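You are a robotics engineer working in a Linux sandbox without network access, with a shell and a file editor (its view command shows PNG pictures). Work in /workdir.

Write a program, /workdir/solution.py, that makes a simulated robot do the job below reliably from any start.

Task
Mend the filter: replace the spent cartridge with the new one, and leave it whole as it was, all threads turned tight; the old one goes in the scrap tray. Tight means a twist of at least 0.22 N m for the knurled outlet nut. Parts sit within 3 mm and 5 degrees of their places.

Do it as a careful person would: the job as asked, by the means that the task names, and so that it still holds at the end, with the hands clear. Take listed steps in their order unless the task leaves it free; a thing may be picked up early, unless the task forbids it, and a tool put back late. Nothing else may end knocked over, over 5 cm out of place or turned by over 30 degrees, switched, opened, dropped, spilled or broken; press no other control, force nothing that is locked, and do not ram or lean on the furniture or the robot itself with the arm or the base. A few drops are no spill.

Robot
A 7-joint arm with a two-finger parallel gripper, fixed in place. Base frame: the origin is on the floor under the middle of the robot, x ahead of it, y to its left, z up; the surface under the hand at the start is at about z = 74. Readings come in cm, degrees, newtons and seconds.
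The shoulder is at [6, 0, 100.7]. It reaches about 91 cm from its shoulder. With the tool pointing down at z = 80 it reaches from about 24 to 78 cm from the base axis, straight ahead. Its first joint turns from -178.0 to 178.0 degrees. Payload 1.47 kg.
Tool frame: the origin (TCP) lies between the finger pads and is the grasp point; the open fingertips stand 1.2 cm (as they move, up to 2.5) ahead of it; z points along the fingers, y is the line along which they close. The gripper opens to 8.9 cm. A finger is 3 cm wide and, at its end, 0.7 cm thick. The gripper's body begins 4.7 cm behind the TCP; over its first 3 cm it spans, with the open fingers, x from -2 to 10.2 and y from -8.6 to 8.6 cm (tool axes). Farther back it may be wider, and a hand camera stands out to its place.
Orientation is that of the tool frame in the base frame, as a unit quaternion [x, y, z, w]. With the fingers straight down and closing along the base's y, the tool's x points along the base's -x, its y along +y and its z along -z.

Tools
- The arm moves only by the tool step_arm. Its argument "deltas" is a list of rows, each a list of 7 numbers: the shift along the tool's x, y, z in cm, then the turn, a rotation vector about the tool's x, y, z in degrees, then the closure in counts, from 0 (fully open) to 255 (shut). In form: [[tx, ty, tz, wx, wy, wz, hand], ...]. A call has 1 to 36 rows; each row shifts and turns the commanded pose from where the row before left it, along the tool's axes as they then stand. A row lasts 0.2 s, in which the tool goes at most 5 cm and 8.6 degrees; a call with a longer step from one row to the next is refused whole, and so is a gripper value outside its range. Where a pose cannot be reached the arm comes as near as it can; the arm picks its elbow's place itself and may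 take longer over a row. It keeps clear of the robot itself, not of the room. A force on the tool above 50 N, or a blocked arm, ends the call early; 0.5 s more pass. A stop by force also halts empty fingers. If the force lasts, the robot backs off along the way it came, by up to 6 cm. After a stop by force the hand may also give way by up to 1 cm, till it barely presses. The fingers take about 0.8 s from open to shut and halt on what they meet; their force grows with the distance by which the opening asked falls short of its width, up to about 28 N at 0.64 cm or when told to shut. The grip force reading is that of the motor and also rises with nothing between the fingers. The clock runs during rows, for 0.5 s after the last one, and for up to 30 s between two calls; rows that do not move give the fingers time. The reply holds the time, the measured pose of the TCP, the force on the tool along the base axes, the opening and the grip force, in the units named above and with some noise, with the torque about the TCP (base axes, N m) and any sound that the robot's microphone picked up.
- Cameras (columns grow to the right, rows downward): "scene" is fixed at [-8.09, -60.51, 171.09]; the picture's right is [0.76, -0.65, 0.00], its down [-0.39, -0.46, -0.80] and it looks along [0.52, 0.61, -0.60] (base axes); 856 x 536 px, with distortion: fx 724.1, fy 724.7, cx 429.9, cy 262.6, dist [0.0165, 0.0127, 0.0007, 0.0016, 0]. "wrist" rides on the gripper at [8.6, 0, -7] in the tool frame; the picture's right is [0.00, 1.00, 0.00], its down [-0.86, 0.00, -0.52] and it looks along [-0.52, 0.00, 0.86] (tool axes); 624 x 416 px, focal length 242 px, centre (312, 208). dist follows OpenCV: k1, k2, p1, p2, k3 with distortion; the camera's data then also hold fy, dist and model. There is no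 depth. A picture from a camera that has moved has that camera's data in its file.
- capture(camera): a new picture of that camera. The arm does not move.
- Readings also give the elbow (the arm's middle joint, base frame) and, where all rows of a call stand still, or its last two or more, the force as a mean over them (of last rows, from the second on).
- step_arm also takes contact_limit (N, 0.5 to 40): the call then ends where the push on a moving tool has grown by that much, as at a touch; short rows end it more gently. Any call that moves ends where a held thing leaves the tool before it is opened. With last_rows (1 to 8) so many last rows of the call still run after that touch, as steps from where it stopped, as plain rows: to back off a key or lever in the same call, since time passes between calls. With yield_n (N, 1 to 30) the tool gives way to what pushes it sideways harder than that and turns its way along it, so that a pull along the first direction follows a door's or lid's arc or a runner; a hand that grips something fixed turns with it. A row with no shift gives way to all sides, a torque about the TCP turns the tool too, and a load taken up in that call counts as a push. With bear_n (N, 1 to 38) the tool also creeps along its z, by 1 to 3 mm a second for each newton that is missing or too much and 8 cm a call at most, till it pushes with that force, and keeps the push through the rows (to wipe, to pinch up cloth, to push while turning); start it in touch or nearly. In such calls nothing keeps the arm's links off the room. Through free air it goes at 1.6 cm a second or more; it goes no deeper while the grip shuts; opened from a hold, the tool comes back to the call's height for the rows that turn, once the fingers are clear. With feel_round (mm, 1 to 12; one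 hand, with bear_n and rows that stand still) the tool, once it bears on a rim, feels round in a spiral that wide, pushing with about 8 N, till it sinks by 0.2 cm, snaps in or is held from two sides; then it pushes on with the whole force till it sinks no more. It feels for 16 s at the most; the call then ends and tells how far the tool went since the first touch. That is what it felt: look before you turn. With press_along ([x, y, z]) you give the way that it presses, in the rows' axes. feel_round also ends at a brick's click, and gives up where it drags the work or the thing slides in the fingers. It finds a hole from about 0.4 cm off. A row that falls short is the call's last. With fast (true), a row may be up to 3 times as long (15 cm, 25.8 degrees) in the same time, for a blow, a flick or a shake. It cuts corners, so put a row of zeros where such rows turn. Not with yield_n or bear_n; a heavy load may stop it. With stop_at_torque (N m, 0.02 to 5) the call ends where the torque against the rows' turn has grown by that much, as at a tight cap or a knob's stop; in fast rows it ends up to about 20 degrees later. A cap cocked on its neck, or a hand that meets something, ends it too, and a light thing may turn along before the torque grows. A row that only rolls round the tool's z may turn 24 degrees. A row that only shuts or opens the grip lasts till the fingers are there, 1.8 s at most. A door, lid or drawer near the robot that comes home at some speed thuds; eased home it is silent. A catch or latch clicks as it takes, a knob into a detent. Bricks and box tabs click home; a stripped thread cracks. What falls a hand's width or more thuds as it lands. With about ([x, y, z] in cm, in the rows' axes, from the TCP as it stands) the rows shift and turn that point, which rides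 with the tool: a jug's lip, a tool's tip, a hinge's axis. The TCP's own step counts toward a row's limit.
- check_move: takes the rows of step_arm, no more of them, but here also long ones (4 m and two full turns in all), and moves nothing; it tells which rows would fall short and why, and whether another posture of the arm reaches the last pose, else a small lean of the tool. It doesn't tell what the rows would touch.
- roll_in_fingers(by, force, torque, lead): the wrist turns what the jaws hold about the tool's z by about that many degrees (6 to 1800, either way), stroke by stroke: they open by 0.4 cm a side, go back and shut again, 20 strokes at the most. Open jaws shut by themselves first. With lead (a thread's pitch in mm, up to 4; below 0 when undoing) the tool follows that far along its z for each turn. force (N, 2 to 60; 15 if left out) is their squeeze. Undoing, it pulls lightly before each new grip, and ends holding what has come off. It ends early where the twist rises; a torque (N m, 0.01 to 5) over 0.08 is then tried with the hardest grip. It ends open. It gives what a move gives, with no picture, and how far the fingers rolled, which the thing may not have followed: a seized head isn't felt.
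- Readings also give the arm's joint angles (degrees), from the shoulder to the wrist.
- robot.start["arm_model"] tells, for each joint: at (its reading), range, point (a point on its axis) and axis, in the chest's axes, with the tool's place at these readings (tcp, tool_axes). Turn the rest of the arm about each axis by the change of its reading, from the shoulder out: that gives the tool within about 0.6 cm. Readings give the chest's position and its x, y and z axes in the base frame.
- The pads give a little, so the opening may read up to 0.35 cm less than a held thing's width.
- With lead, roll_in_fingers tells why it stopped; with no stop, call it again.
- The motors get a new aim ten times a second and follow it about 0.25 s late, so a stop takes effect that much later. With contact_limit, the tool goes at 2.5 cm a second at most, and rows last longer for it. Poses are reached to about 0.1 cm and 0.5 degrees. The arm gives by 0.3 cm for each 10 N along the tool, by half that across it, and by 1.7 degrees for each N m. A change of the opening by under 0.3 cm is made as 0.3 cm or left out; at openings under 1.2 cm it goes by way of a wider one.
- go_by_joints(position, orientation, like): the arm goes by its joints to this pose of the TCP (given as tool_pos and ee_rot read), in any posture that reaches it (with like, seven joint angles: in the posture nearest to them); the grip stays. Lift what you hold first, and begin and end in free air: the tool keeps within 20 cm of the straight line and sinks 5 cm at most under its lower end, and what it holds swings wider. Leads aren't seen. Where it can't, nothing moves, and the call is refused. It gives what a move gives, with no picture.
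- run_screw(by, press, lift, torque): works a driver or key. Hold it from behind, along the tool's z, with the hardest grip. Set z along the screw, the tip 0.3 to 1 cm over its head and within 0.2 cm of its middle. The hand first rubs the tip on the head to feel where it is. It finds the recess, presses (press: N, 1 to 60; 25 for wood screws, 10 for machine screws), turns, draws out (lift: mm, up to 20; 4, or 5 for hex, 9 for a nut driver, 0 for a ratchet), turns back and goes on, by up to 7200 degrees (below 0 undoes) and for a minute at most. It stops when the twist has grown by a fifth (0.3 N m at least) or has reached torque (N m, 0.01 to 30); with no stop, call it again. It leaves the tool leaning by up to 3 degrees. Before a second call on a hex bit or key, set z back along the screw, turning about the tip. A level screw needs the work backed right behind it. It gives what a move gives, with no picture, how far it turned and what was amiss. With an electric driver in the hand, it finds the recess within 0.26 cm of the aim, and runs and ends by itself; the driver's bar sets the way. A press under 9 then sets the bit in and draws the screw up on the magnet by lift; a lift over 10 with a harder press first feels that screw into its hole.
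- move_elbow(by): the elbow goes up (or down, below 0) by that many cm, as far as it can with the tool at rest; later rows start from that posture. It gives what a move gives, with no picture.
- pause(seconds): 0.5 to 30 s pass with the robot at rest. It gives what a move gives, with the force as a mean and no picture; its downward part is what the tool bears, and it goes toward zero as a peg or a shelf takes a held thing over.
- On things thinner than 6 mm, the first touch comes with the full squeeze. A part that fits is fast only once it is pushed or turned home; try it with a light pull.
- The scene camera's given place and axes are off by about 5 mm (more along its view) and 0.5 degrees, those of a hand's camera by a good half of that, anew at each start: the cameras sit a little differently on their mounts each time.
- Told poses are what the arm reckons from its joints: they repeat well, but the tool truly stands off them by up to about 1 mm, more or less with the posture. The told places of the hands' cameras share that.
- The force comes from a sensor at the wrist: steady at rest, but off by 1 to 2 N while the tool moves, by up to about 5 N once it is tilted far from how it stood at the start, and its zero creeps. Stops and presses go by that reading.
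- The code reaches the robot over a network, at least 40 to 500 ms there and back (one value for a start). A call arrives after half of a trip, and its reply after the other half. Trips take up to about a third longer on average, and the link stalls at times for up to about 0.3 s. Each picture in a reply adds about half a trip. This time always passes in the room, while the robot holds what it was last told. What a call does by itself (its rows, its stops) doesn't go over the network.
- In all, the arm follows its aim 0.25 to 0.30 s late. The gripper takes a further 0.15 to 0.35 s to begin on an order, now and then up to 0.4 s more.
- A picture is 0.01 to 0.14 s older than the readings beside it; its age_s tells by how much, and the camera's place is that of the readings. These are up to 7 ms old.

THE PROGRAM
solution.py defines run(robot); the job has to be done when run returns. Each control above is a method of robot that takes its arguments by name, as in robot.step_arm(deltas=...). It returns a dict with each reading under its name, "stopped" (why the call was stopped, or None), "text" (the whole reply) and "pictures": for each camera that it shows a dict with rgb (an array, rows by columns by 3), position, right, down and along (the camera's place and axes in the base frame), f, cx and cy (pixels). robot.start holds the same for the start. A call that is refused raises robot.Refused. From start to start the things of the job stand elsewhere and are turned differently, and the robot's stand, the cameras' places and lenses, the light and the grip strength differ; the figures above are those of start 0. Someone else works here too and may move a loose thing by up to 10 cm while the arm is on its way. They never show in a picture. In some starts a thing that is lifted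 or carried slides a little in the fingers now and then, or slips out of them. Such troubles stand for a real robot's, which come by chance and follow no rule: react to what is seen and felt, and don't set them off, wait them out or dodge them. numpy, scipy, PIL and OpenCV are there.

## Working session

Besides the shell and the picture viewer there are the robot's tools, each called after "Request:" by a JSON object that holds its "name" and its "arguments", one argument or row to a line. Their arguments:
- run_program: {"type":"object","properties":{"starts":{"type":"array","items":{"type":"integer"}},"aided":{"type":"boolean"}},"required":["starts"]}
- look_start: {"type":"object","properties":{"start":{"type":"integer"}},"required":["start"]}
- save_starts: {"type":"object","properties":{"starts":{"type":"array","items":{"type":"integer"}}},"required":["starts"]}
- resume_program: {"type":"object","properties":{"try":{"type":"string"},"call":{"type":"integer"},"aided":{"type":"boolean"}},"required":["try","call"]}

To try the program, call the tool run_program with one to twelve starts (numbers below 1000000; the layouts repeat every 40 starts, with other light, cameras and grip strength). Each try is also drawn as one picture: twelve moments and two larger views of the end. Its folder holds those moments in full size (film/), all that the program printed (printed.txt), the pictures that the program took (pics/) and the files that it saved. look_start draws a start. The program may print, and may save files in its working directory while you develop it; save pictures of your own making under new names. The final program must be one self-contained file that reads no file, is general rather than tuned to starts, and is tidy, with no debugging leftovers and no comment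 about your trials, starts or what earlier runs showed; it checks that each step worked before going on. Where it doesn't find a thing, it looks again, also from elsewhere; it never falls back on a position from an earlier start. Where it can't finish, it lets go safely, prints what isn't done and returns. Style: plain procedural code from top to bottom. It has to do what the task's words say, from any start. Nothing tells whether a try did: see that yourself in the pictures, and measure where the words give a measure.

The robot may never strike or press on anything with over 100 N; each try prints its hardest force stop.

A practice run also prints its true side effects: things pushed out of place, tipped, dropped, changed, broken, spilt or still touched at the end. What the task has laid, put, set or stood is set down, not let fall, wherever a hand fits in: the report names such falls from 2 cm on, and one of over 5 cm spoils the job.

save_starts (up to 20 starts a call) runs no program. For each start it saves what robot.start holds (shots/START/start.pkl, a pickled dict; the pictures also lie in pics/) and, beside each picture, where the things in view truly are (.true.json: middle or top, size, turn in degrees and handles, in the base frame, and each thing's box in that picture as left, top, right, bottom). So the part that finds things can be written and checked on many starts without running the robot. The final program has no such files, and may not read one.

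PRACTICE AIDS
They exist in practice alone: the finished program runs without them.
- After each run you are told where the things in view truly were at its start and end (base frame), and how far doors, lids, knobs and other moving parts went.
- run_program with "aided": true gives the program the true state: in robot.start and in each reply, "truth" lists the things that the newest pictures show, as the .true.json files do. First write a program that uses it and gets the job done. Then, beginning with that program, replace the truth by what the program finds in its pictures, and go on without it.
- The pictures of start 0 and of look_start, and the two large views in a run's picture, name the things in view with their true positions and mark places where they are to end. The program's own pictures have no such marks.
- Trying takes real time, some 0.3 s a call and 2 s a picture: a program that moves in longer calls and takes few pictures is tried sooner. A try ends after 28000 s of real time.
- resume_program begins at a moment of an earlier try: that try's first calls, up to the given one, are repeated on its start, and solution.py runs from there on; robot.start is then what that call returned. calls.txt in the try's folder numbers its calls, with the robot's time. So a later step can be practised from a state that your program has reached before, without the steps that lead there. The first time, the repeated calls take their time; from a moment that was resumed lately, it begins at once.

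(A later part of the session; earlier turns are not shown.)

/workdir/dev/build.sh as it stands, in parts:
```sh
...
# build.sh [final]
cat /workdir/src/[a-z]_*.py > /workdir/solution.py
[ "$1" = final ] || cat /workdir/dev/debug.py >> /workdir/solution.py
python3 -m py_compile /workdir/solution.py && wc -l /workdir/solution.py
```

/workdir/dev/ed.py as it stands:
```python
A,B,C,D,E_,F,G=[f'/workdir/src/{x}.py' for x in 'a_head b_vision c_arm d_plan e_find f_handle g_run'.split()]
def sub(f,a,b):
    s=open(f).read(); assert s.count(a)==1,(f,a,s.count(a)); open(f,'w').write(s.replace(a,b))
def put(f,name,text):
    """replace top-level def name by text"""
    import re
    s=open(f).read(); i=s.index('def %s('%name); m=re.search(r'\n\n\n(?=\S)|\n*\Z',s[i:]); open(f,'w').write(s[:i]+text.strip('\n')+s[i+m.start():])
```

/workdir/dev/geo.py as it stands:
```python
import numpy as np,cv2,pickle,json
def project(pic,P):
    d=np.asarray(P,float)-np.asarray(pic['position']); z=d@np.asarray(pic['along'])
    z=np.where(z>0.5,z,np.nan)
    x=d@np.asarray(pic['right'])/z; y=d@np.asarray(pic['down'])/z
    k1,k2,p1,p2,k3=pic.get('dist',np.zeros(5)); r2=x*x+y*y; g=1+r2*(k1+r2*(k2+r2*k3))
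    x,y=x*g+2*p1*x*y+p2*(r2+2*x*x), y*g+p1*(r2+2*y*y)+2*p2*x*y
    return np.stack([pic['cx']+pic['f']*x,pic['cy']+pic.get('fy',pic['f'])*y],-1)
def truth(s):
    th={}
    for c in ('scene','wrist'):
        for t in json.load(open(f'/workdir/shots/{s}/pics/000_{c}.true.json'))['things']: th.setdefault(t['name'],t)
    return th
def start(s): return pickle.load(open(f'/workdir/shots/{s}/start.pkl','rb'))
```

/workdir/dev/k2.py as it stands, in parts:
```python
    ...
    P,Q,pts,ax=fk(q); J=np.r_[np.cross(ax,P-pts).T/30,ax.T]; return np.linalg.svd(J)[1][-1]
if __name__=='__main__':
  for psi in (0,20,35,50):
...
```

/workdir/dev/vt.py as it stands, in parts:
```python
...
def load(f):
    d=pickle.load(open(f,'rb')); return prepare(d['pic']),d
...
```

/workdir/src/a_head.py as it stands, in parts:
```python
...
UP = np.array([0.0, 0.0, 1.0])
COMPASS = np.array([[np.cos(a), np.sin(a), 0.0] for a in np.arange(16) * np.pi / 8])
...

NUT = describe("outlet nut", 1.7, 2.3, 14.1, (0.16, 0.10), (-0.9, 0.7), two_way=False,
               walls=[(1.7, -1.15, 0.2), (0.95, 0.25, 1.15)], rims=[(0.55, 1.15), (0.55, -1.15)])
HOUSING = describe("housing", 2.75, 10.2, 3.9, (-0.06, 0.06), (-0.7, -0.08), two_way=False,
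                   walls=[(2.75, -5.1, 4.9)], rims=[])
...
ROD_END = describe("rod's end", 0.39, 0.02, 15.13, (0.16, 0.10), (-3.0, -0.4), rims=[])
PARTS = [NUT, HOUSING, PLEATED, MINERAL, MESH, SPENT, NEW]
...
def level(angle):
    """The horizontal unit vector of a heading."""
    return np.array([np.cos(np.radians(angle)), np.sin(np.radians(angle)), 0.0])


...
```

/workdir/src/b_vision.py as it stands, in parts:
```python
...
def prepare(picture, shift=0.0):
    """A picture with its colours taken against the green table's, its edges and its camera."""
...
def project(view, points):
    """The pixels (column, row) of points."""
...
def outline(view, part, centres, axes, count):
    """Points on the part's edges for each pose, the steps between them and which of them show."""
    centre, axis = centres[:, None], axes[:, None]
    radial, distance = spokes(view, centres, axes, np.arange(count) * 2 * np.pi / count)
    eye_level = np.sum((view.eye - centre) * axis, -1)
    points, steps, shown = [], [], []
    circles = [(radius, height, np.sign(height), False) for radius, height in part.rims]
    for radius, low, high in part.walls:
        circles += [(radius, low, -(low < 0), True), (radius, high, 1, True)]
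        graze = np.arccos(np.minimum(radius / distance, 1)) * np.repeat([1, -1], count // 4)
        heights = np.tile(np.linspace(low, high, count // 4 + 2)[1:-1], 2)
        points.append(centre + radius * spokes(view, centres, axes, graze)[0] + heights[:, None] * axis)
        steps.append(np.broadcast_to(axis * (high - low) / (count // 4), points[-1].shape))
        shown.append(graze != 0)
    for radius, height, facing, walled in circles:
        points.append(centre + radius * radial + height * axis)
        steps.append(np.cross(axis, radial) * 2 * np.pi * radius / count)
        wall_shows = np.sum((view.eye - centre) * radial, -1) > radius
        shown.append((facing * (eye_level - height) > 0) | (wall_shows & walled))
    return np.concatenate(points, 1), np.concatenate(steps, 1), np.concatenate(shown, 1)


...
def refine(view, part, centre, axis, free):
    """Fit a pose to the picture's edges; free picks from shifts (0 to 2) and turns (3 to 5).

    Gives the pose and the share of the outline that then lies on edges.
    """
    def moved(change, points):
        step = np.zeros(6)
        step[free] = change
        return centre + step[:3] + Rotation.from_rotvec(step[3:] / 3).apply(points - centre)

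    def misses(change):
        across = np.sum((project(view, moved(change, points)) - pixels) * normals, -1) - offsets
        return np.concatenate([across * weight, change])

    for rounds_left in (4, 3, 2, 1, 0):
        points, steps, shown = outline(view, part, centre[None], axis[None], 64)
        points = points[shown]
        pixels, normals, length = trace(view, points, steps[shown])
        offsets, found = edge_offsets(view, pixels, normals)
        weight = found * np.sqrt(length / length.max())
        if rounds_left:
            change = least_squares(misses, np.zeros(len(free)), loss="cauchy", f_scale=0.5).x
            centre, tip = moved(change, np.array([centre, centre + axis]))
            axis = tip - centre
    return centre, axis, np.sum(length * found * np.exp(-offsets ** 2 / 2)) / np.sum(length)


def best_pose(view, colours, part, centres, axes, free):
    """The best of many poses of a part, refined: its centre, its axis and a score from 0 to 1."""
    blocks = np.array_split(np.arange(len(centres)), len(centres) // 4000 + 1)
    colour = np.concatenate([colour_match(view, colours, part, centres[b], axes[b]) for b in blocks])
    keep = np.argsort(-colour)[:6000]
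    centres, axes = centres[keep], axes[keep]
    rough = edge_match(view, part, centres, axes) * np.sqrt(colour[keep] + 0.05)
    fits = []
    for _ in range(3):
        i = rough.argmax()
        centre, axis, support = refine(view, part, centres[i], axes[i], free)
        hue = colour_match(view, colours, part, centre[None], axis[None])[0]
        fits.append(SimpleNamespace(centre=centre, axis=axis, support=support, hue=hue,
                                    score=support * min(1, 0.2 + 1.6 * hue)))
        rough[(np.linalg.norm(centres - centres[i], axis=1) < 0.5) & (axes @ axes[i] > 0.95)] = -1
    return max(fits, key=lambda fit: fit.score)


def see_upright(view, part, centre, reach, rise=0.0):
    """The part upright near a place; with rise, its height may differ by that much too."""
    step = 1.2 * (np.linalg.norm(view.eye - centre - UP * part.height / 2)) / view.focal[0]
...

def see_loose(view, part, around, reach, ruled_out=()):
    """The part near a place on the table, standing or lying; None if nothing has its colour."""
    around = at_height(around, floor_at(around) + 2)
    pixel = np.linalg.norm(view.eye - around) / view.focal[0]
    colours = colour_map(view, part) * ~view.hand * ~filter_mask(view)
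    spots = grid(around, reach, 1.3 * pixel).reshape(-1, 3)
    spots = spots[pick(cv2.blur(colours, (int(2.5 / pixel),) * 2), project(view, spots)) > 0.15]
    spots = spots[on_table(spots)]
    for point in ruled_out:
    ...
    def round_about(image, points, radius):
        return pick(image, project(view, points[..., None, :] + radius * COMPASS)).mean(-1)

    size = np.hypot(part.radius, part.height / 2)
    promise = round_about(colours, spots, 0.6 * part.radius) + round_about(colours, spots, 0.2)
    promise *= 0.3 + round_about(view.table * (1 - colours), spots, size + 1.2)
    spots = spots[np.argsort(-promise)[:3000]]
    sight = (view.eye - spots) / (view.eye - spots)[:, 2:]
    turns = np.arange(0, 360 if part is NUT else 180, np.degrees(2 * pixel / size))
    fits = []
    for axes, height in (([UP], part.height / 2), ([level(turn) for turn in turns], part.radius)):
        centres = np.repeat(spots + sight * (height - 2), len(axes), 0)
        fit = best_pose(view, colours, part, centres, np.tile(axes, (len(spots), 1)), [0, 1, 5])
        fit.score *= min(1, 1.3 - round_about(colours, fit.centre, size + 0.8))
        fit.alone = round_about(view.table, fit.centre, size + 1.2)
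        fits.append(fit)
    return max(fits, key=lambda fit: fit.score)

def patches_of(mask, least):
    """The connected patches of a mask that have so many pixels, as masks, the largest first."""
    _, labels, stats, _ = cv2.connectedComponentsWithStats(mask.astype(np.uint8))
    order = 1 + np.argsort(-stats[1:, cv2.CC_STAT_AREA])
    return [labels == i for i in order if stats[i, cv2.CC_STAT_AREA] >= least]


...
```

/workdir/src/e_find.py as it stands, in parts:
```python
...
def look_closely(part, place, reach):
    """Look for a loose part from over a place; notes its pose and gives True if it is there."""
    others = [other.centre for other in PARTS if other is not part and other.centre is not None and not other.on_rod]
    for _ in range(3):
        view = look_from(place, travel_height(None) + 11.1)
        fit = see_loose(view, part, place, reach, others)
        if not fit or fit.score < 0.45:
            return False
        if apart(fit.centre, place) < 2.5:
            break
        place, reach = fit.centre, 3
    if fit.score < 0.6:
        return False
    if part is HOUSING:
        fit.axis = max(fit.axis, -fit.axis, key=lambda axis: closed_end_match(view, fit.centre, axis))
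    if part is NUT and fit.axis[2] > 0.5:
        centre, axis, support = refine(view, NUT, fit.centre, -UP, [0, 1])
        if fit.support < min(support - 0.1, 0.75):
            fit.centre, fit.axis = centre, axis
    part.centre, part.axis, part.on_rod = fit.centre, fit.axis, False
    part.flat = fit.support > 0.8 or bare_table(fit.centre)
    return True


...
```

View /workdir/runs/016_start17/film.png

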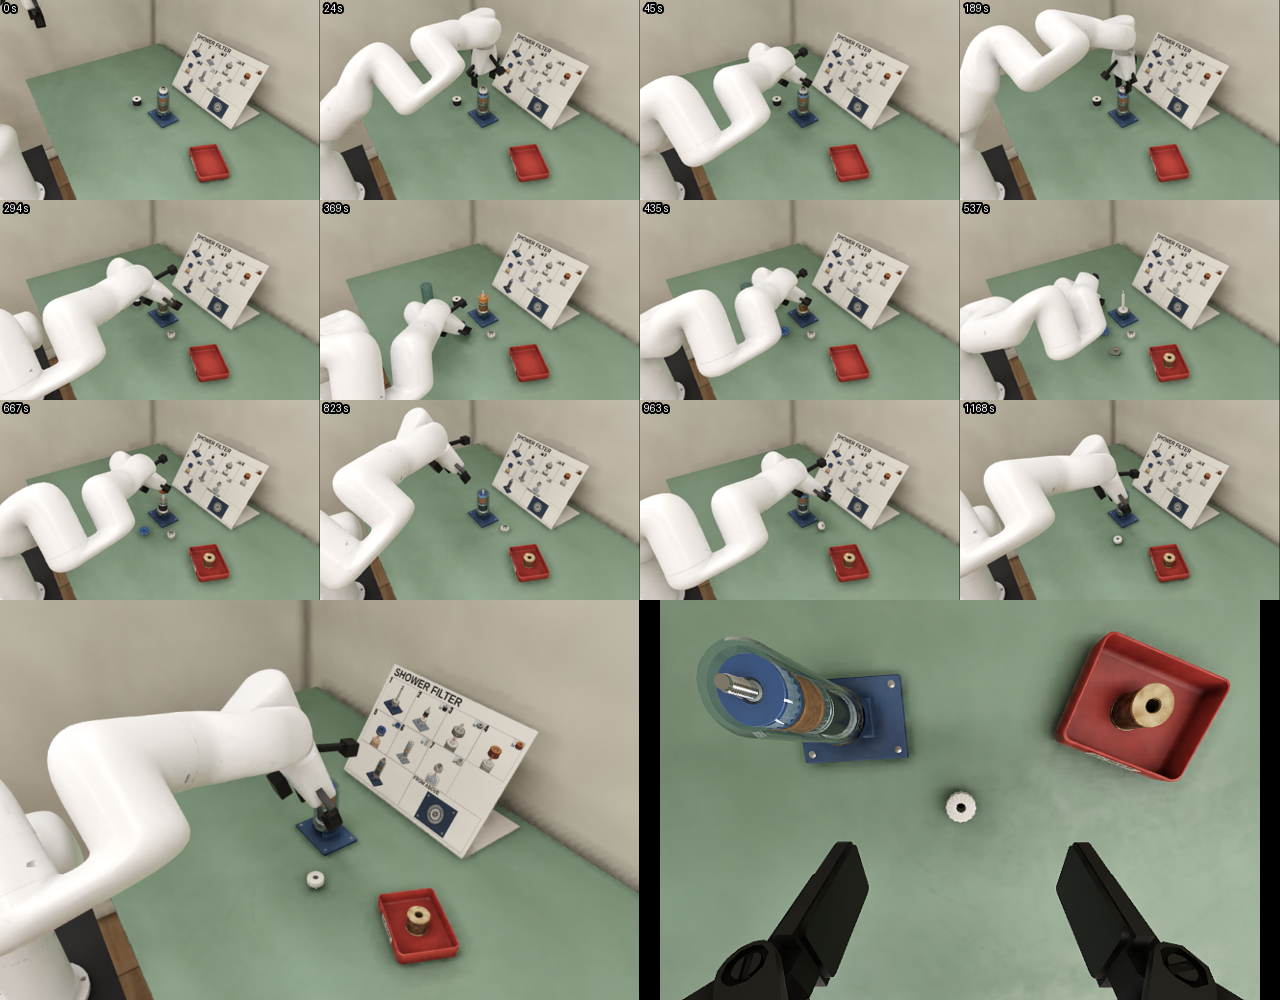

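```bash
cd /workdir && cat > dev/crops.py <<'E'
# crops.py run out view:x,y,z ...   (crop around a point, with the last logged fit drawn)
import sys,pickle,cv2,re,numpy as np
sys.path.insert(0,'/workdir/dev')
ns={}; exec(''.join(open(f).read() for f in sorted(__import__('glob').glob('/workdir/src/[a-z]_*.py'))),ns); globals().update(ns)
def loadv(run,n):
    d=pickle.load(open(f'/workdir/runs/{run}/v{n:03d}.pkl','rb')); pic=dict(d['pic']); pic['rgb']=cv2.imdecode(pic['rgb'],1)
    vars(bench).update(d['bench'])
    for p in PARTS: p.centre,p.axis,p.on_rod=d['parts'][p.name]
    v=prepare(pic,d['shift']); v.raw=pic['rgb']; return v
def crop(v,c,half=3.2,size=240,fits=()):
    u=project(v,np.array(c,float)); r=half*v.focal[0]/np.linalg.norm(v.eye-c); k=size/2/r
    M=np.array([[k,0,size/2-k*u[0]],[0,k,size/2-k*u[1]]]); im=cv2.warpAffine(v.raw,M,(size,size),flags=cv2.INTER_CUBIC)[...,::-1].copy()
    for part,cen,ax,col in fits:
        pts,_,sh=outline(v,part,np.array([cen],float),np.array([ax],float),40)
        for p in project(v,pts[sh]): cv2.circle(im,tuple(int(x) for x in (M@[*p,1])),1,col,-1)
    return im
def sheet(ims,out,cols=5):
    ims=ims+[ims[0]*0]*(-len(ims)%cols); cv2.imwrite(out,np.vstack([np.hstack(ims[i:i+cols]) for i in range(0,len(ims),cols)]))
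def logfit(run,n):
    for l in open(f'/workdir/runs/{run}/log.txt'):
        m=re.search(r'see_(?:loose|upright) view%d ([a-z\' ]+) \[.*fit\[([^]]*)\] ax\[([^]]*)\] s(\S+)'%n,l)
        if m: return {p.name:p for p in PARTS+[ROD_END]}[m[1]],np.array(m[2].split(),float),np.array(m[3].split(),float),m[4]
if __name__=='__main__':
    run,out=sys.argv[1:3]; ims=[]
    for n in map(int,sys.argv[3:]):
        f=logfit(run,n)
        if not f: continue
        v=loadv(run,n); im=crop(v,f[1],max(3.2,f[0].height*.75),fits=[(f[0],f[1],f[2],(0,0,255))]); cv2.putText(im,'%d s%s'%(n,f[3]),(4,16),0,.5,(0,255,255),1); ims.append(im)
    sheet(ims,out)
E
python3 dev/crops.py 016_start17 /tmp/c.png $(seq 61 85); awk '$1>898' runs/016_start17/log.txt | grep "see_loose\|plan_grasp\|!!\|set_down\|see_held" | sed 's/  */ /g; s/\[ /[/g; s/ \]/]/g; s/(\[65.32 -22.23 76.2\])//; s/outlet nut//' | cut -c1-150
```

```text
 898.5 see_loose view67  [68.33 -1.16 75.7] 12  -> fit[67.73 -0.62 75.7] ax[-0.65 0.76 0.] s0.63 sup0.63 hue0.92
 898.5 !! plan_grasp Mishap('there is no room to grasp the ')
 904.9 see_loose view68  [67.73 -0.62 75.7] 12  -> fit[68.65 -1.65 75.7] ax[0.61 -0.79 0.] s0.64 sup0.64 hue0.97
 904.9 plan_grasp  -> plan pose[68.65 -1.65 76.65] h-53 l0 path1 gap4.3 finalNone
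 915.7 see_loose view69  [68.65 -1.65 75.7] 1.50 -> fit[68.83 -1.96 75.7] ax[0.92 -0.39 0.] s0.53 sup0.53 hue0.93
 915.7 !! pick_up Mishap('the  is not where it was')
 930.3 see_loose view70  [68.65 -1.65 75.7] 12  -> fit[68.39 -1.2 75.7] ax[-0.38 0.93 0.] s0.70 sup0.70 hue0.97
 930.3 plan_grasp  -> plan pose[68.39 -1.2 76.65] h-68 l0 path2 gap4.3 finalNone
 940.9 see_loose view71  [68.39 -1.2 75.7] 1.50 -> fit[68.72 -2.18 75.7] ax[0.73 -0.69 0.] s0.57 sup0.57 hue0.93
 940.9 !! pick_up Mishap('the  is not where it was')
 956.1 see_loose view72  [68.39 -1.2 75.7] 12  -> fit[67.69 -0.59 75.7] ax[-0.69 0.72 0.] s0.63 sup0.63 hue0.90
 956.1 !! plan_grasp Mishap('there is no room to grasp the ')
 962.6 see_loose view73  [67.69 -0.59 75.7] 12  -> fit[68.08 -2.26 75.15] ax[0. 0. 1.] s0.58 sup0.58 hue0.70
 968.2 see_loose view74  [58.25 7.86 89.15] 48 ([66.16 9.05 82.97], [66.16 9.05 86.82], [66.16 9.05 85.12], [66.16 9.05 83.4]) -> fit[68.55 -1.48 75.1
 972.5 see_loose view75  [68.55 -1.48 75.15] 3  -> fit[68.54 -1.42 75.7] ax[0.93 -0.37 0.] s0.61 sup0.61 hue0.92
 972.5 plan_grasp  -> plan pose[68.54 -1.42 76.65] h-21 l0 path1 gap4.3 finalNone
 980.9 see_loose view76  [68.54 -1.42 75.7] 1.50 -> fit[68.98 -2.06 75.7] ax[0.86 -0.51 0.] s0.56 sup0.56 hue0.88
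 990.5 > set_down [56.16 -2.95 74.] -3.37 0.08
 1013.2 see_loose view77  [56.2 -2.93 75.73] 12  -> fit[55.55 -2.67 75.7] ax[1. -0.05 0.] s0.65 sup0.65 hue0.93
 1013.2 plan_grasp  -> plan pose[55.55 -2.67 77.08] h-3 l-30 path1 gap5.0 final57
 1021.8 see_loose view78  [55.55 -2.67 75.7] 1.50 -> fit[56.19 -3.07 75.7] ax[0.93 -0.37 0.] s0.53 sup0.54 hue0.86
 1021.8 !! pick_up Mishap('the  is not where it was')
 1036.1 see_loose view79  [55.55 -2.67 75.7] 12  -> fit[55.71 -2.93 75.7] ax[0.71 -0.7 0.] s0.64 sup0.64 hue0.97
 1036.1 plan_grasp  -> plan pose[55.71 -2.93 76.86] h135 l55 path1 gap5.0 final-30
 1046.3 see_loose view80  [55.71 -2.93 75.7] 1.50 -> fit[55.38 -2.16 75.7] ax[-0.52 0.85 0.] s0.59 sup0.59 hue0.89
 1055.9 > set_down [58.16 -2.95 74.] -3.24 -30
 1086.4 see_loose view81  [58.22 -2.9 76.8] 12  -> fit[57.74 -1.94 75.7] ax[0.36 0.93 0.] s0.64 sup0.64 hue0.88
 1086.4 plan_grasp  -> plan pose[57.74 -1.94 76.65] h-111 l0 path1 gap5.0 finalNone
 1097.2 see_loose view82  [57.74 -1.94 75.7] 1.50 -> fit[57.08 -3.17 75.7] ax[0.65 0.76 0.] s0.53 sup0.53 hue0.93
 1097.2 !! pick_up Mishap('the  is not where it was')
 1113.0 see_loose view83  [57.74 -1.94 75.7] 12  -> fit[57.14 -3.32 75.15] ax[0. 0. 1.] s0.65 sup0.65 hue0.97
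 1113.0 plan_grasp  -> plan pose[56.39 -3.23 76.86] h-4 l55 path1 gap5.0 final-30
 1119.6 see_loose view84  [57.21 -3.28 75.15] 1.50 -> fit[57.34 -2.9 75.7] ax[0.42 0.91 0.] s0.49 sup0.49 hue0.85
 1119.6 !! pick_up Mishap('the  is not where it was')
 1128.4 see_loose view85  [57.21 -3.28 75.15] 12  -> fit[58.28 -2.26 75.7] ax[0.7 0.72 0.] s0.68 sup0.68 hue0.86
 1128.4 plan_grasp  -> plan pose[58.28 -2.26 77.02] h46 l20 path1 gap5.0 finalNone
 1137.2 see_loose view86  [58.28 -2.26 75.7] 1.50 -> fit[57.57 -2.74 75.7] ax[0.74 0.67 0.] s0.53 sup0.53 hue0.88
 1146.3 > set_down [56.16 -2.95 74.] -3.37 20.06
```

View /tmp/c.png

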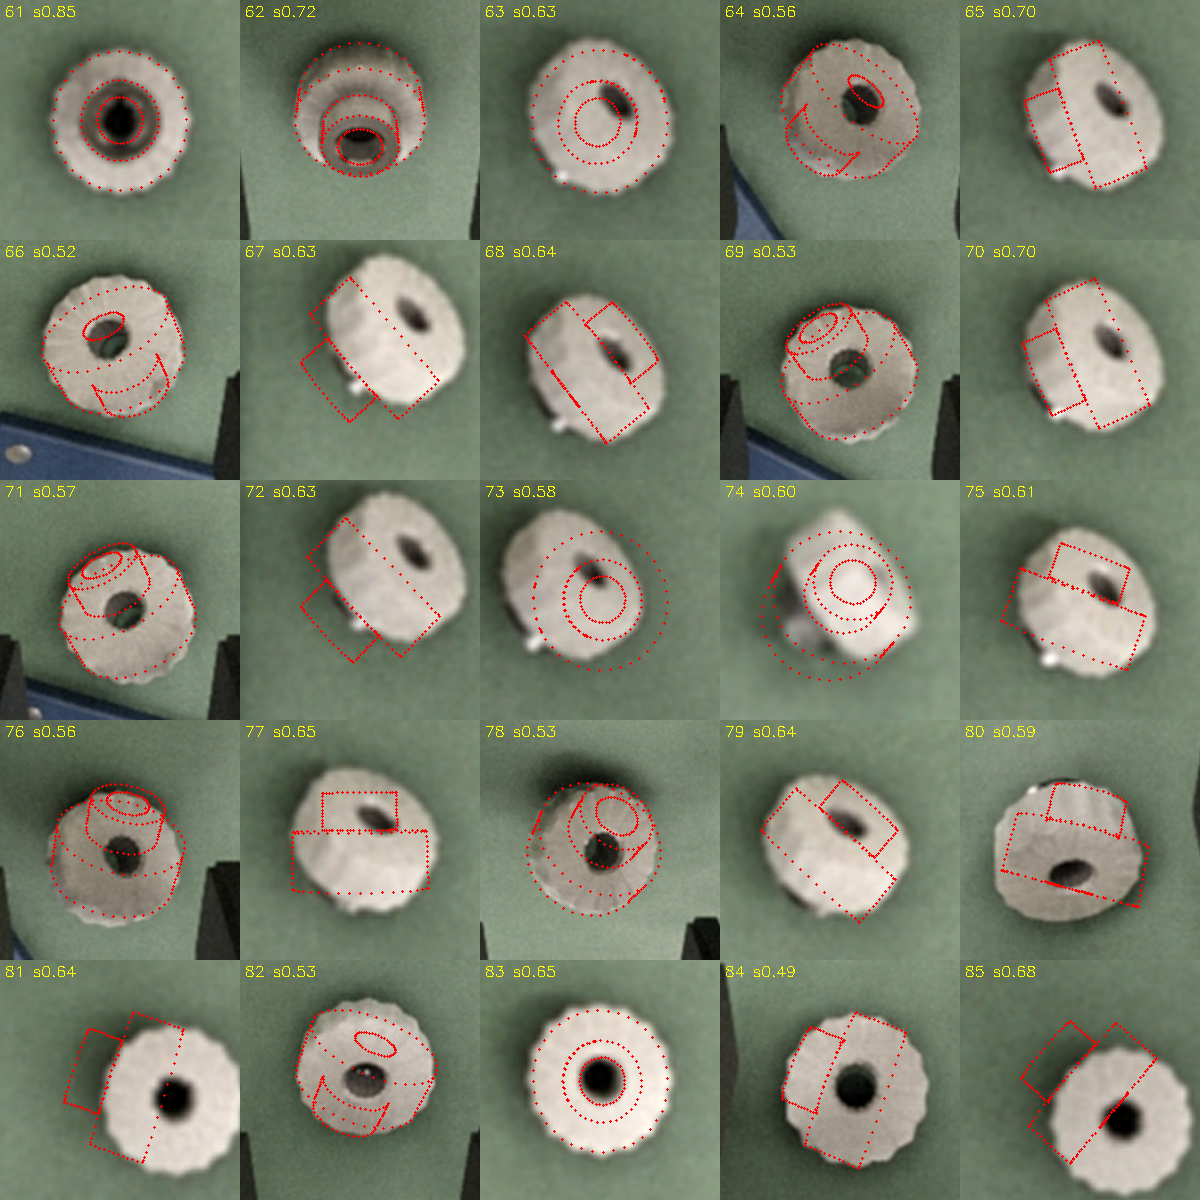

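```bash
cd /workdir && cat dev/vt.py; for i in 2 3 4 5 6; do echo "== t$i"; head -30 dev/t$i.py | cut -c1-200; done; ls runs/010_start0 | head -50 | tr '\n' ' '
```

```text
import pickle,glob,time,sys,numpy as np
import geo
exec(''.join(open(f).read() for f in sorted(glob.glob('/workdir/src/[a-z]_*.py'))))
np.set_printoptions(precision=2,suppress=True,linewidth=170)
NAMES={'knurled outlet nut':NUT,'filter housing':HOUSING,'pleated ring':PLEATED,'mineral ring':MINERAL,'mesh ring':MESH,'spent cartridge':SPENT,'new cartridge':NEW}
SHORT={n[:5]:n for n in NAMES}
def load(f):
    d=pickle.load(open(f,'rb')); return prepare(d['pic']),d
def short(f): return f.split('runs/')[1].replace('snap_','').replace('_wrist','').replace('_start','s')[:-4].ljust(28)
def draw(view,part,centre,axis,im=None,col=(255,255,0),k=1):
    if im is None: im=cv2.resize(np.clip(view.rgb,0,255).astype(np.uint8),None,fx=k,fy=k,interpolation=cv2.INTER_CUBIC)
    p,s,sh=outline(view,part,centre[None],axis[None],32)
    for q in project(view,p[sh]): cv2.circle(im,tuple(int(round((v+.5)*k-.5)) for v in q),1,col,-1)
    return im
def setbench(F,back=None):
    bench.rod=at_height(F,ROD_TIP); bench.ahead=level(outward(bench.rod)); bench.left=level(outward(bench.rod)+90); bench.back=np.zeros((0,3)) if back is None else back
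bench.tray=None
== t2
from vt import *
import mont
ims=[]
for k in ('004','005','006','007','008','075','076','038'):
    f=glob.glob(f'../runs/007_start7/snap_{k}*')[0]; tag=f.split('_wrist_')[-1][:-4]
    v,d=load(f); n=SHORT[tag[-5:]]; c=np.array(d['truth'][n]['centre'])
    r=see_upright(v,NAMES[n],c,0.9,1.2); print(short(f),c,r.centre-c,'%.2f %.2f'%(r.support,r.hue),d['state']['tool_pos'])
    im=draw(v,NAMES[n],r.centre,r.axis,k=2.5); ims.append(im[480:900,570:990,::-1].copy())
mont.mont(ims,'../pics/a.png',4)
== t3
from vt import *
for s in range(40):
    d=geo.start(s); t=geo.truth(s); F=np.array(t['filter housing']['centre']); out=[]
    for c in('scene','wrist'):
        v=prepare(d['pictures'][c]); r=sorted(see_plates(v),key=lambda e:-e[0]); tr=see_tray(v,F)
        out.append(str([(round(float(a),2),round(float(apart(b,F)),1)) for a,b in r[:3]])+' T '+('-' if tr is None else '%.1f'%apart(tr.middle,t['scrap tray'].get('centre',t['scrap tray'].get('top')))
    print(s,' | '.join(out))
== t4
from vt import *
for run in sorted(glob.glob('../runs/010_*')):
    s=int(run.split('start')[1])%40; F=np.array(geo.truth(s)['filter housing']['centre']); setbench(F)
    v,d=load(glob.glob(run+'/snap_002*')[0]); bench.back=see_back(v)
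    o=bench.back-bench.rod; print(run,len(o),np.round(o@bench.ahead)[::4].astype(int))
    for f in sorted(glob.glob(run+'/snap_*wrist*')):
        tag=f.split('_wrist_')[-1][:-4]; kind=tag.split('_')[0]
        if kind not in('survey','near','survey0'): continue
        v,d=load(f); n='new cartridge' if kind=='survey0' else SHORT[tag[-5:]]; T=d['truth'][n]; c=np.array(T['centre']); t=time.time()
        if c[2]>80: continue
        for k,p in NAMES.items(): p.on_rod=apart(d['truth'][k]['centre'],F)<1
        r=see_loose(v,NAMES[n],c+[1,1,0],4) if kind=='near' else see_loose(v,NAMES[n],F-10*bench.ahead,40,[F])
        print('  ',short(f)[7:],T['tilt'],T['yaw'],*(['none'] if r is None else [r.centre-c,'lean %.0f h %.0f | %.2f %.2f %.1fs'%(lean_of(r.axis),heading_of(r.axis),r.support,r.hue,time.time()-t)]))
== t5
from vt import *
import mont
ims=[]
for s,k in ((0,'041'),(14,'025'),(15,'044'),(34,'017'),(34,'025'),(34,'028'),(34,'036'),(59,'033'),(59,'049')):
    run=f'../runs/010_start{s}'; F=np.array(geo.truth(s%40)['filter housing']['centre']); setbench(F)
    v,d=load(glob.glob(run+'/snap_002*')[0]); bench.back=see_back(v)
    f=glob.glob(run+f'/snap_{k}*')[0]; tag=f.split('_wrist_')[-1][:-4]; kind=tag.split('_')[0]
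    v,d=load(f); n=SHORT[tag[-5:]]; c=np.array(d['truth'][n]['centre'])
    r=see_loose(v,NAMES[n],c+[1,1,0],4) if kind=='near' else see_loose(v,NAMES[n],F-10*bench.ahead,40,[F])
    im=draw(v,NAMES[n],r.centre,r.axis)
    for q in project(v,bench.back): cv2.circle(im,tuple(q.astype(int).tolist()),2,(255,0,0),-1)
    cv2.drawMarker(im,tuple(project(v,c).astype(int).tolist()),(255,0,255)); ims.append(im[:,:,::-1].copy())
mont.mont(ims,'../pics/a.png',3)
== t6
from vt import *
for r0 in (0.36,0.39):
  TIP=describe('tip',r0,0.1,15,(0.16,0.1),(-9,9),walls=[(r0,-0.05,0.05)],rims=[])
  print(r0)
  for f in sorted(glob.glob('../runs/007_start7/snap_*align*')+glob.glob('../runs/007_start7/snap_*_up_*')[:5]+glob.glob('../runs/007_start7/snap_*_over_*')[:5]+glob.glob('../runs/010_start34/snap_*_r
    v,d=load(f); s=int(f.split('start')[1].split('/')[0]); F=at_height(geo.truth(s)['filter housing']['centre'],ROD_TIP-0.05)
    e=np.array([.36,-.15,-.35]) if s==7 else np.array([-.15,.15,.3]); v.eye=v.eye-e
    r=see_upright(v,TIP,F,0.3); print(short(f),r.centre-F,'%.2f'%r.support,v.eye-F)
for run in sorted(glob.glob('../runs/010_*')):
    s=int(run.split('start')[1])%40; F=at_height(geo.truth(s)['filter housing']['centre'],89.25); out=[]
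    for k in ('003','004','005','006'):
        v,d=load(glob.glob(run+f'/snap_{k}*')[0]); r=see_upright(v,NUT,F,1.0,0.8 if k=='003' else 0); out.append((r.centre-F,r.support))
    print(run[8:],*['%s %.2f'%o for o in out],'mean',(out[1][0]+out[3][0])/2)
d=pickle.load(open('../runs/010_start34/snap_051_wrist_rod_bare.pkl','rb'))['state']; print({k:d[k] for k in('tool_pos','ee_rot','joint angles','stopped')}, d['text'].split('chest axes')[-1][-200:])
calls.txt film film.png pics printed.txt snap_000_wrist_survey0.pkl snap_001_scene_.pkl snap_002_wrist_filterhigh.pkl snap_003_wrist_filterlow.pkl snap_004_wrist_cal90.pkl snap_005_wrist_cal0.pkl snap_006_wrist_cal-90.pkl snap_007_wrist_nutheld.pkl snap_008_wrist_nutheld2.pkl snap_009_wrist_survey_knurl.pkl snap_010_scene_.pkl snap_011_wrist_mid_knurl.pkl snap_012_wrist_near_knurl.pkl snap_013_wrist_side_knurl.pkl snap_014_wrist_rod_filte.pkl snap_015_wrist_grip_filte.pkl snap_016_wrist_up_filte.pkl snap_017_wrist_survey_filte.pkl snap_018_scene_.pkl snap_019_wrist_mid_filte.pkl snap_020_wrist_near_filte.pkl snap_021_wrist_side_filte.pkl snap_022_wrist_rod_pleat.pkl snap_023_wrist_grip_pleat.pkl snap_024_wrist_up_pleat.pkl snap_025_wrist_survey_pleat.pkl snap_026_scene_.pkl snap_027_wrist_mid_pleat.pkl snap_028_wrist_near_pleat.pkl snap_029_wrist_side_pleat.pkl snap_030_wrist_rod_miner.pkl snap_031_wrist_grip_miner.pkl snap_032_wrist_up_miner.pkl snap_033_wrist_survey_miner.pkl snap_034_scene_.pkl snap_035_wrist_mid_miner.pkl snap_036_wrist_near_miner.pkl snap_037_wrist_side_miner.pkl snap_038_wrist_rod_mesh .pkl snap_039_wrist_grip_mesh .pkl snap_040_wrist_up_mesh .pkl snap_041_wrist_survey_mesh .pkl snap_042_scene_.pkl snap_043_wrist_mid_mesh .pkl snap_044_wrist_near_mesh .pkl 
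```

```bash
cd /workdir/dev && python3 - <<'E'
from ed import *
sub(A,'rims=[(0.55, 1.15), (0.55, -1.15)])','rims=[(0.55, 1.15), (0.45, -1.15)])')
sub(B,'''    circles = [(radius, height, np.sign(height), False) for radius, height in part.rims]
    for radius, low, high in part.walls:
        circles += [(radius, low, -(low < 0), True), (radius, high, 1, True)]
''','''    circles = [(radius, height, np.sign(height), False) for radius, height in part.rims]
    for radius, low, high in part.walls:
        in_sight = (low < 0) | (eye_level > -0.4 * distance)  # from below, the nut's body hides its boss
        circles += [(radius, low, -(low < 0), in_sight), (radius, high, 1, in_sight)]
''')
sub(B,'shown.append(graze != 0)','shown.append((graze != 0) & in_sight)')
sub(B,'''    Gives the pose and the share of the outline that then lies on edges.''','''    Gives the pose, the share of the outline that then lies on edges, and the outline's length.''')
sub(B,'''    return centre, axis, np.sum(length * found * np.exp(-offsets ** 2 / 2)) / np.sum(length)''','''    return centre, axis, np.sum(length * found * np.exp(-offsets ** 2 / 2)) / np.sum(length), np.sum(length)''')
sub(B,'centre, axis, support = refine(view, part, centres[i], axes[i], free)','centre, axis, support, length = refine(view, part, centres[i], axes[i], free)')
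sub(B,'support=support, hue=hue,','support=support, length=length, hue=hue,')
sub(B,'def see_loose(','''def rim(centre, axis, radius):
    """Points on a circle round an axis."""
    across = np.cross(axis, [0.36, 0.48, 0.8])
    across /= np.linalg.norm(across)
    return centre + radius * COMPASS[:, :2] @ [across, np.cross(axis, across)]


def hang(part, axis):
    """How far a part reaches below its middle."""
    return max(radius * np.hypot(axis[0], axis[1]) - height * axis[2]
               for radius, *ends in part.walls for height in ends)


def shape_match(view, colours, part, fit):
    """How well a pose's silhouette leaves out the table and takes in the part's colour."""
    mask = np.zeros(view.table.shape, np.uint8)
    for radius, *ends in part.walls:
        points = np.concatenate([rim(fit.centre + height * fit.axis, fit.axis, radius) for height in ends])
        cv2.fillConvexPoly(mask, cv2.convexHull(np.rint(project(view, points)).astype(np.int32)), 1)
    depth = cv2.distanceTransform(mask, cv2.DIST_L2, 3) - cv2.distanceTransform(1 - mask, cv2.DIST_L2, 3)
    band = 1 + 0.5 * view.focal[0] / np.linalg.norm(view.eye - fit.centre)
    inside, outside = (depth > 1.5) & (depth < 1.5 + band), (depth < -1.5) & (depth > -1.5 - band)
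    if not inside.any():
        return 0.0
    return np.clip(1.15 - colours[outside].mean() - 1.5 * view.table[inside].mean() * (part is not HOUSING), 0, 1)


def resting_axes(part, step):
    """The part's axes for each way in which it can rest; the nut also rests aslant on its boss."""
    def all_round(slope, turn):
        return [np.sqrt(1 - slope ** 2) * level(angle) + slope * UP for angle in np.arange(0, turn, step)]

    return [[UP], all_round(0, 360), all_round(-0.62, 360), [-UP]] if part is NUT else [[UP], all_round(0, 180)]


def see_loose(''')
s=open(B).read()
i=s.index("    turns = np.arange(0, 360 if part is NUT"); j=s.index("def patches_of")
s=s[:i]+'''    fits = []
    for axes in resting_axes(part, np.degrees(2 * pixel / size)):
        centres = np.repeat(spots + sight * (hang(part, axes[0]) - 2), len(axes), 0)
        fit = best_pose(view, colours, part, centres, np.tile(axes, (len(spots), 1)), [0, 1, 5])
        fit.shape = shape_match(view, colours, part, fit)
        fit.score *= fit.shape
        fit.alone = round_about(view.table, fit.centre, size + 1.2)
        fits.append(fit)
    view.fits = fits
    return max(fits, key=lambda fit: fit.score)


'''+s[j:]
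open(B,'w').write(s)
sub(E_,'''    if part is NUT and fit.axis[2] > 0.5:
        centre, axis, support = refine(view, NUT, fit.centre, -UP, [0, 1])
        if fit.support < min(support - 0.1, 0.75):
            fit.centre, fit.axis = centre, axis
''','')
E
cat > t7.py <<'E'
from crops import *
ims=[]
for run,ns in (('016_start17',range(61,87)),):
  for n in ns:
    f=logfit(run,n); v=loadv(run,n); r=see_loose(v,NUT,f[1],2.5)
    print(n,' | '.join('%.2f su%.2f sh%.2f L%3d'%(x.score,x.support,x.shape,x.length) for x in v.fits), r.centre.round(1),r.axis.round(2))
    im=crop(v,r.centre,fits=[(NUT,r.centre,r.axis,(0,0,255))],size=180); cv2.putText(im,'%d s%.2f'%(n,r.score),(4,16),0,.5,(0,255,255),1); ims.append(im)
sheet(ims,'/tmp/c.png',7)
E
python3 t7.py
```

```text
61 0.85 su0.85 sh1.00 L184 | 0.54 su0.63 sh0.85 L139 | 0.69 su0.69 sh1.00 L161 | 0.93 su0.93 sh1.00 L126 [69.4 -3.  75.2] [ 0.  0. -1.]
62 0.70 su0.72 sh0.96 L494 | 0.42 su0.62 sh0.68 L312 | 0.37 su0.57 sh0.65 L345 | 0.19 su0.59 sh0.32 L350 [69.3 -3.  75.2] [0. 0. 1.]
63 0.63 su0.64 sh0.99 L220 | 0.21 su0.59 sh0.36 L171 | 0.84 su0.84 sh1.00 L167 | 0.72 su0.72 sh1.00 L139 [68.3 -1.3 75.5] [-0.48  0.62 -0.62]
64 0.40 su0.47 sh0.84 L486 | 0.44 su0.56 sh0.79 L295 | 0.76 su0.78 sh0.98 L341 | 0.59 su0.61 sh0.97 L334 [68.3 -1.4 75.5] [-0.49  0.61 -0.62]
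65 0.57 su0.58 sh0.98 L184 | 0.48 su0.59 sh0.83 L137 | 0.83 su0.83 sh1.00 L161 | 0.67 su0.67 sh1.00 L126 [68.2 -1.2 75.5] [-0.49  0.62 -0.62]
66 0.39 su0.48 sh0.81 L488 | 0.48 su0.52 sh0.91 L317 | 0.74 su0.74 sh1.00 L347 | 0.62 su0.62 sh1.00 L342 [68.  -1.5 75.5] [-0.54  0.57 -0.62]
67 0.60 su0.61 sh0.98 L185 | 0.28 su0.62 sh0.44 L140 | 0.84 su0.84 sh1.00 L161 | 0.71 su0.71 sh1.00 L126 [68.3 -1.3 75.5] [-0.5   0.61 -0.62]
68 0.61 su0.63 sh0.97 L191 | 0.49 su0.57 sh0.86 L185 | 0.83 su0.83 sh1.00 L158 | 0.67 su0.67 sh1.00 L124 [68.3 -1.3 75.5] [-0.48  0.62 -0.62]
69 0.17 su0.46 sh0.37 L497 | 0.53 su0.57 sh0.92 L313 | 0.76 su0.76 sh1.00 L327 | 0.51 su0.51 sh1.00 L333 [68.1 -1.5 75.5] [-0.52  0.59 -0.62]
70 0.54 su0.57 sh0.95 L185 | 0.61 su0.71 sh0.85 L140 | 0.85 su0.85 sh1.00 L163 | 0.67 su0.67 sh1.00 L127 [68.3 -1.3 75.5] [-0.48  0.62 -0.62]
71 0.18 su0.51 sh0.36 L509 | 0.50 su0.55 sh0.90 L321 | 0.76 su0.76 sh1.00 L339 | 0.61 su0.61 sh1.00 L340 [68.1 -1.5 75.5] [-0.42  0.67 -0.62]
72 0.57 su0.57 sh1.00 L184 | 0.24 su0.59 sh0.40 L139 | 0.84 su0.84 sh1.00 L161 | 0.66 su0.66 sh1.00 L126 [68.3 -1.2 75.5] [-0.46  0.64 -0.62]
73 0.48 su0.54 sh0.90 L194 | 0.42 su0.55 sh0.76 L136 | 0.81 su0.81 sh1.00 L158 | 0.62 su0.62 sh1.00 L124 [68.3 -1.2 75.5] [-0.46  0.64 -0.62]
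74 0.34 su0.60 sh0.57 L183 | 0.44 su0.61 sh0.71 L102 | 0.78 su0.78 sh1.00 L133 | 0.39 su0.65 sh0.60 L122 [68.5 -1.3 75.5] [-0.49  0.62 -0.62]
75 0.56 su0.56 sh1.00 L184 | 0.39 su0.59 sh0.66 L171 | 0.84 su0.84 sh1.00 L162 | 0.72 su0.72 sh1.00 L126 [68.3 -1.3 75.5] [-0.47  0.63 -0.62]
76 0.42 su0.50 sh0.82 L483 | 0.51 su0.57 sh0.89 L317 | 0.74 su0.75 sh0.98 L343 | 0.57 su0.59 sh0.97 L331 [68.3 -1.4 75.5] [-0.5   0.6  -0.62]
77 0.31 su0.61 sh0.51 L203 | 0.49 su0.66 sh0.75 L169 | 0.81 su0.81 sh1.00 L164 | 0.72 su0.72 sh1.00 L127 [55.3 -2.6 75.5] [-0.64  0.46 -0.62]
78 0.24 su0.44 sh0.54 L498 | 0.48 su0.55 sh0.87 L385 | 0.49 su0.61 sh0.81 L389 | 0.42 su0.53 sh0.79 L354 [55.6 -2.6 75.5] [-0.64  0.45 -0.62]
79 0.56 su0.57 sh0.98 L184 | 0.55 su0.65 sh0.84 L137 | 0.82 su0.82 sh1.00 L161 | 0.65 su0.65 sh1.00 L126 [55.4 -2.6 75.5] [-0.66  0.43 -0.62]
80 0.18 su0.54 sh0.34 L384 | 0.47 su0.59 sh0.80 L360 | 0.68 su0.68 sh1.00 L319 | 0.50 su0.58 sh0.85 L252 [55.  -2.4 75.5] [-0.66  0.42 -0.62]
81 0.60 su0.62 sh0.96 L202 | 0.23 su0.64 sh0.35 L140 | 0.66 su0.66 sh1.00 L164 | 0.95 su0.95 sh1.00 L128 [57.2 -3.3 75.2] [ 0.  0. -1.]
82 0.42 su0.47 sh0.90 L518 | 0.52 su0.56 sh0.92 L329 | 0.62 su0.62 sh1.00 L360 | 0.70 su0.70 sh1.00 L363 [56.8 -3.4 75.2] [ 0.  0. -1.]
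83 0.63 su0.65 sh0.96 L203 | 0.26 su0.64 sh0.40 L140 | 0.69 su0.69 sh1.00 L166 | 0.95 su0.95 sh1.00 L127 [57.2 -3.3 75.2] [ 0.  0. -1.]
84 0.17 su0.41 sh0.42 L363 | 0.38 su0.48 sh0.79 L269 | 0.51 su0.51 sh1.00 L317 | 0.77 su0.77 sh1.00 L247 [57.1 -3.3 75.2] [ 0.  0. -1.]
85 0.61 su0.64 sh0.96 L184 | 0.25 su0.67 sh0.37 L184 | 0.65 su0.65 sh1.00 L162 | 0.95 su0.95 sh1.00 L126 [57.2 -3.3 75.2] [ 0.  0. -1.]
86 0.35 su0.54 sh0.66 L465 | 0.52 su0.54 sh0.95 L425 | 0.62 su0.63 sh0.98 L318 | 0.77 su0.79 sh0.98 L315 [57.2 -3.1 75.2] [ 0.  0. -1.]
```

View /tmp/c.png

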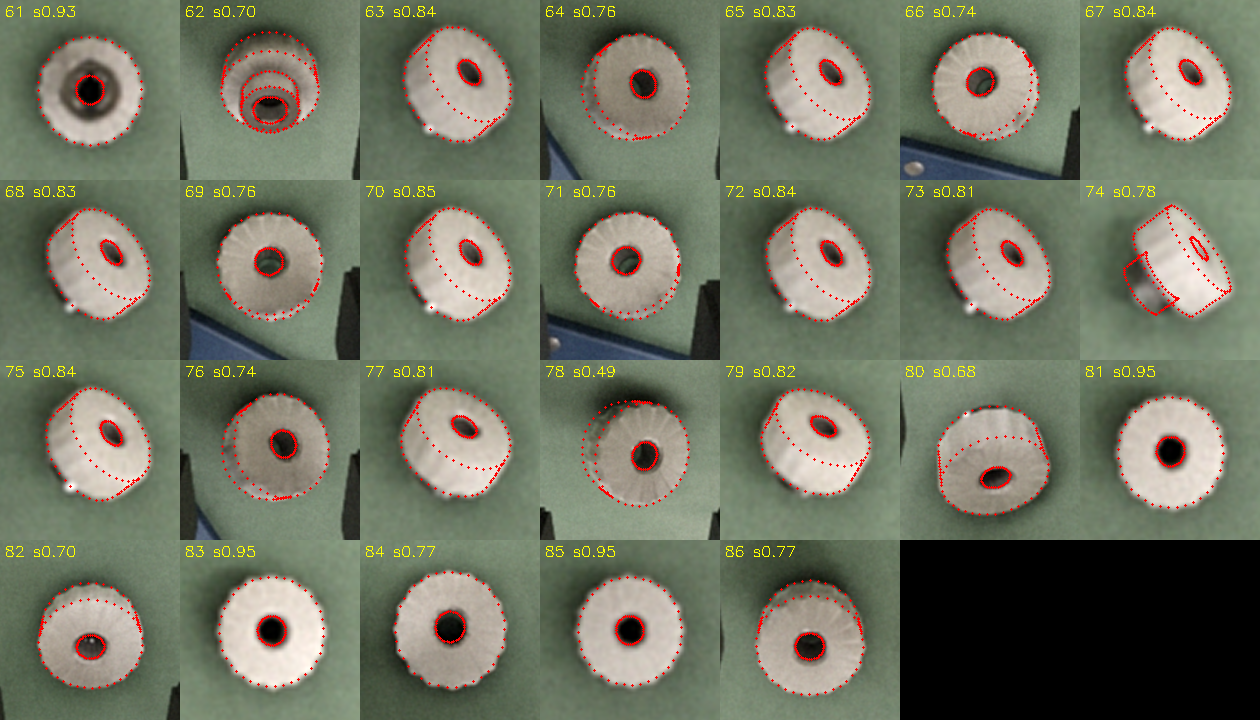

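```bash
cd /workdir/dev && python3 - <<'E'
from ed import *
sub(B,'''    view.fits = fits
    return max(fits, key=lambda fit: fit.score)
''','''    view.fits = fits
    return max(fits, key=lambda fit: (fit.score - 0.45) * fit.length)
''')
E
cat > t8.py <<'E'
# regression: every logged see_loose of the given runs again
from crops import *
from multiprocessing import Pool
import time
def one(run):
    out=[]; S={}
    for l in open(f'/workdir/runs/{run}/log.txt'):
        m=re.search(r'see_loose view(\d+) ([a-z ]+) \[([^]]*)\] (\S+) (\(.*\))? ?-> (?:fit\[([^]]*)\] ax\[([^]]*)\] s(\S+))?',l)
        if not m: continue
        p={p.name:p for p in PARTS}[m[2]]; v=loadv(run,int(m[1])); ro=[np.array(x.split(),float) for x in re.findall(r'\[([^]]*)\]',m[5] or '')]
        r=see_loose(v,p,np.array(m[3].split(),float),float(m[4]),ro)
        if not m[6] or r is None: out.append(f'{run} {m[1]} {p.name} none {m[8]} {r and r.score}'); continue
        c,a=np.array(m[6].split(),float),np.array(m[7].split(),float)
        S.setdefault((p.name[:4],m[4]=='1.50'),[]).append(r.score)
        if np.linalg.norm(c-r.centre)>.3 or abs(a@r.axis)<.97 or r.score<float(m[8])-.08 or (p is NUT and a@r.axis<0):
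            out.append(f'{run} {m[1]} {p.name} r{m[4]} old {c} {a} {m[8]} new {r.centre.round(1)} {r.axis.round(2)} '+' | '.join('%.2f sh%.2f L%d'%(x.score,x.shape,x.length) for x in v.fits))
    return out,S
if __name__=='__main__':
    T={}
    for out,S in Pool(8).map(one,sys.argv[1:]):
        for o in out: print(o)
        for k,x in S.items(): T.setdefault(k,[]).extend(x)
    for k in sorted(T): print(k,len(T[k]),np.percentile(T[k],[0,10,50]).round(2),end='; ')
E
nproc; export OMP_NUM_THREADS=1; time python3 t8.py $(cd ../runs; ls -d 016_* 015_start6 015_start27 011_start11 | grep -v 016_start17)
```

```text
2
016_start1 15 housing r12 old [49.03 38.95 79.1 ] [0. 0. 1.] 0.98 new [49.  39.  79.1] [0. 0. 1.] 0.80 sh0.82 L214 | 0.27 sh0.84 L288
016_start1 54 housing r12 old [49.04 38.95 79.1 ] [0. 0. 1.] 0.99 new [49.  38.9 79.1] [0. 0. 1.] 0.80 sh0.81 L214 | 0.23 sh0.75 L285
016_start1 55 housing r1.50 old [49.06 38.91 79.1 ] [0. 0. 1.] 0.99 new [49.1 38.9 79.1] [0. 0. 1.] 0.81 sh0.82 L315 | 0.27 sh0.80 L384
016_start30 6 new cartridge r48 old [ 83.21 -20.74  76.04] [0.41 0.91 0.  ] 0.39 new [ 83.2 -20.7  76. ] [0.41 0.91 0.  ] 0.08 sh0.19 L164 | 0.16 sh0.33 L155
('hous', False) 29 [0.8  0.92 0.97]; ('hous', True) 16 [0.8  0.84 0.98]; ('mesh', False) 24 [0.93 0.94 0.97]; ('mesh', True) 12 [0.82 0.82 0.87]; ('mine', False) 27 [0.79 0.95 0.97]; ('mine', True) 14 [0.78 0.86 0.9 ]; ('new ', False) 39 [0.16 0.79 0.93]; ('new ', True) 14 [0.73 0.74 0.86]; ('outl', False) 28 [0.84 0.87 0.91]; ('outl', True) 15 [0.62 0.64 0.67]; ('plea', False) 25 [0.94 0.96 0.97]; ('plea', True) 13 [0.84 0.85 0.9 ]; ('spen', False) 23 [0.94 0.95 0.97]; 
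real	3m51.028s
user	6m57.140s
sys	0m16.160s
```

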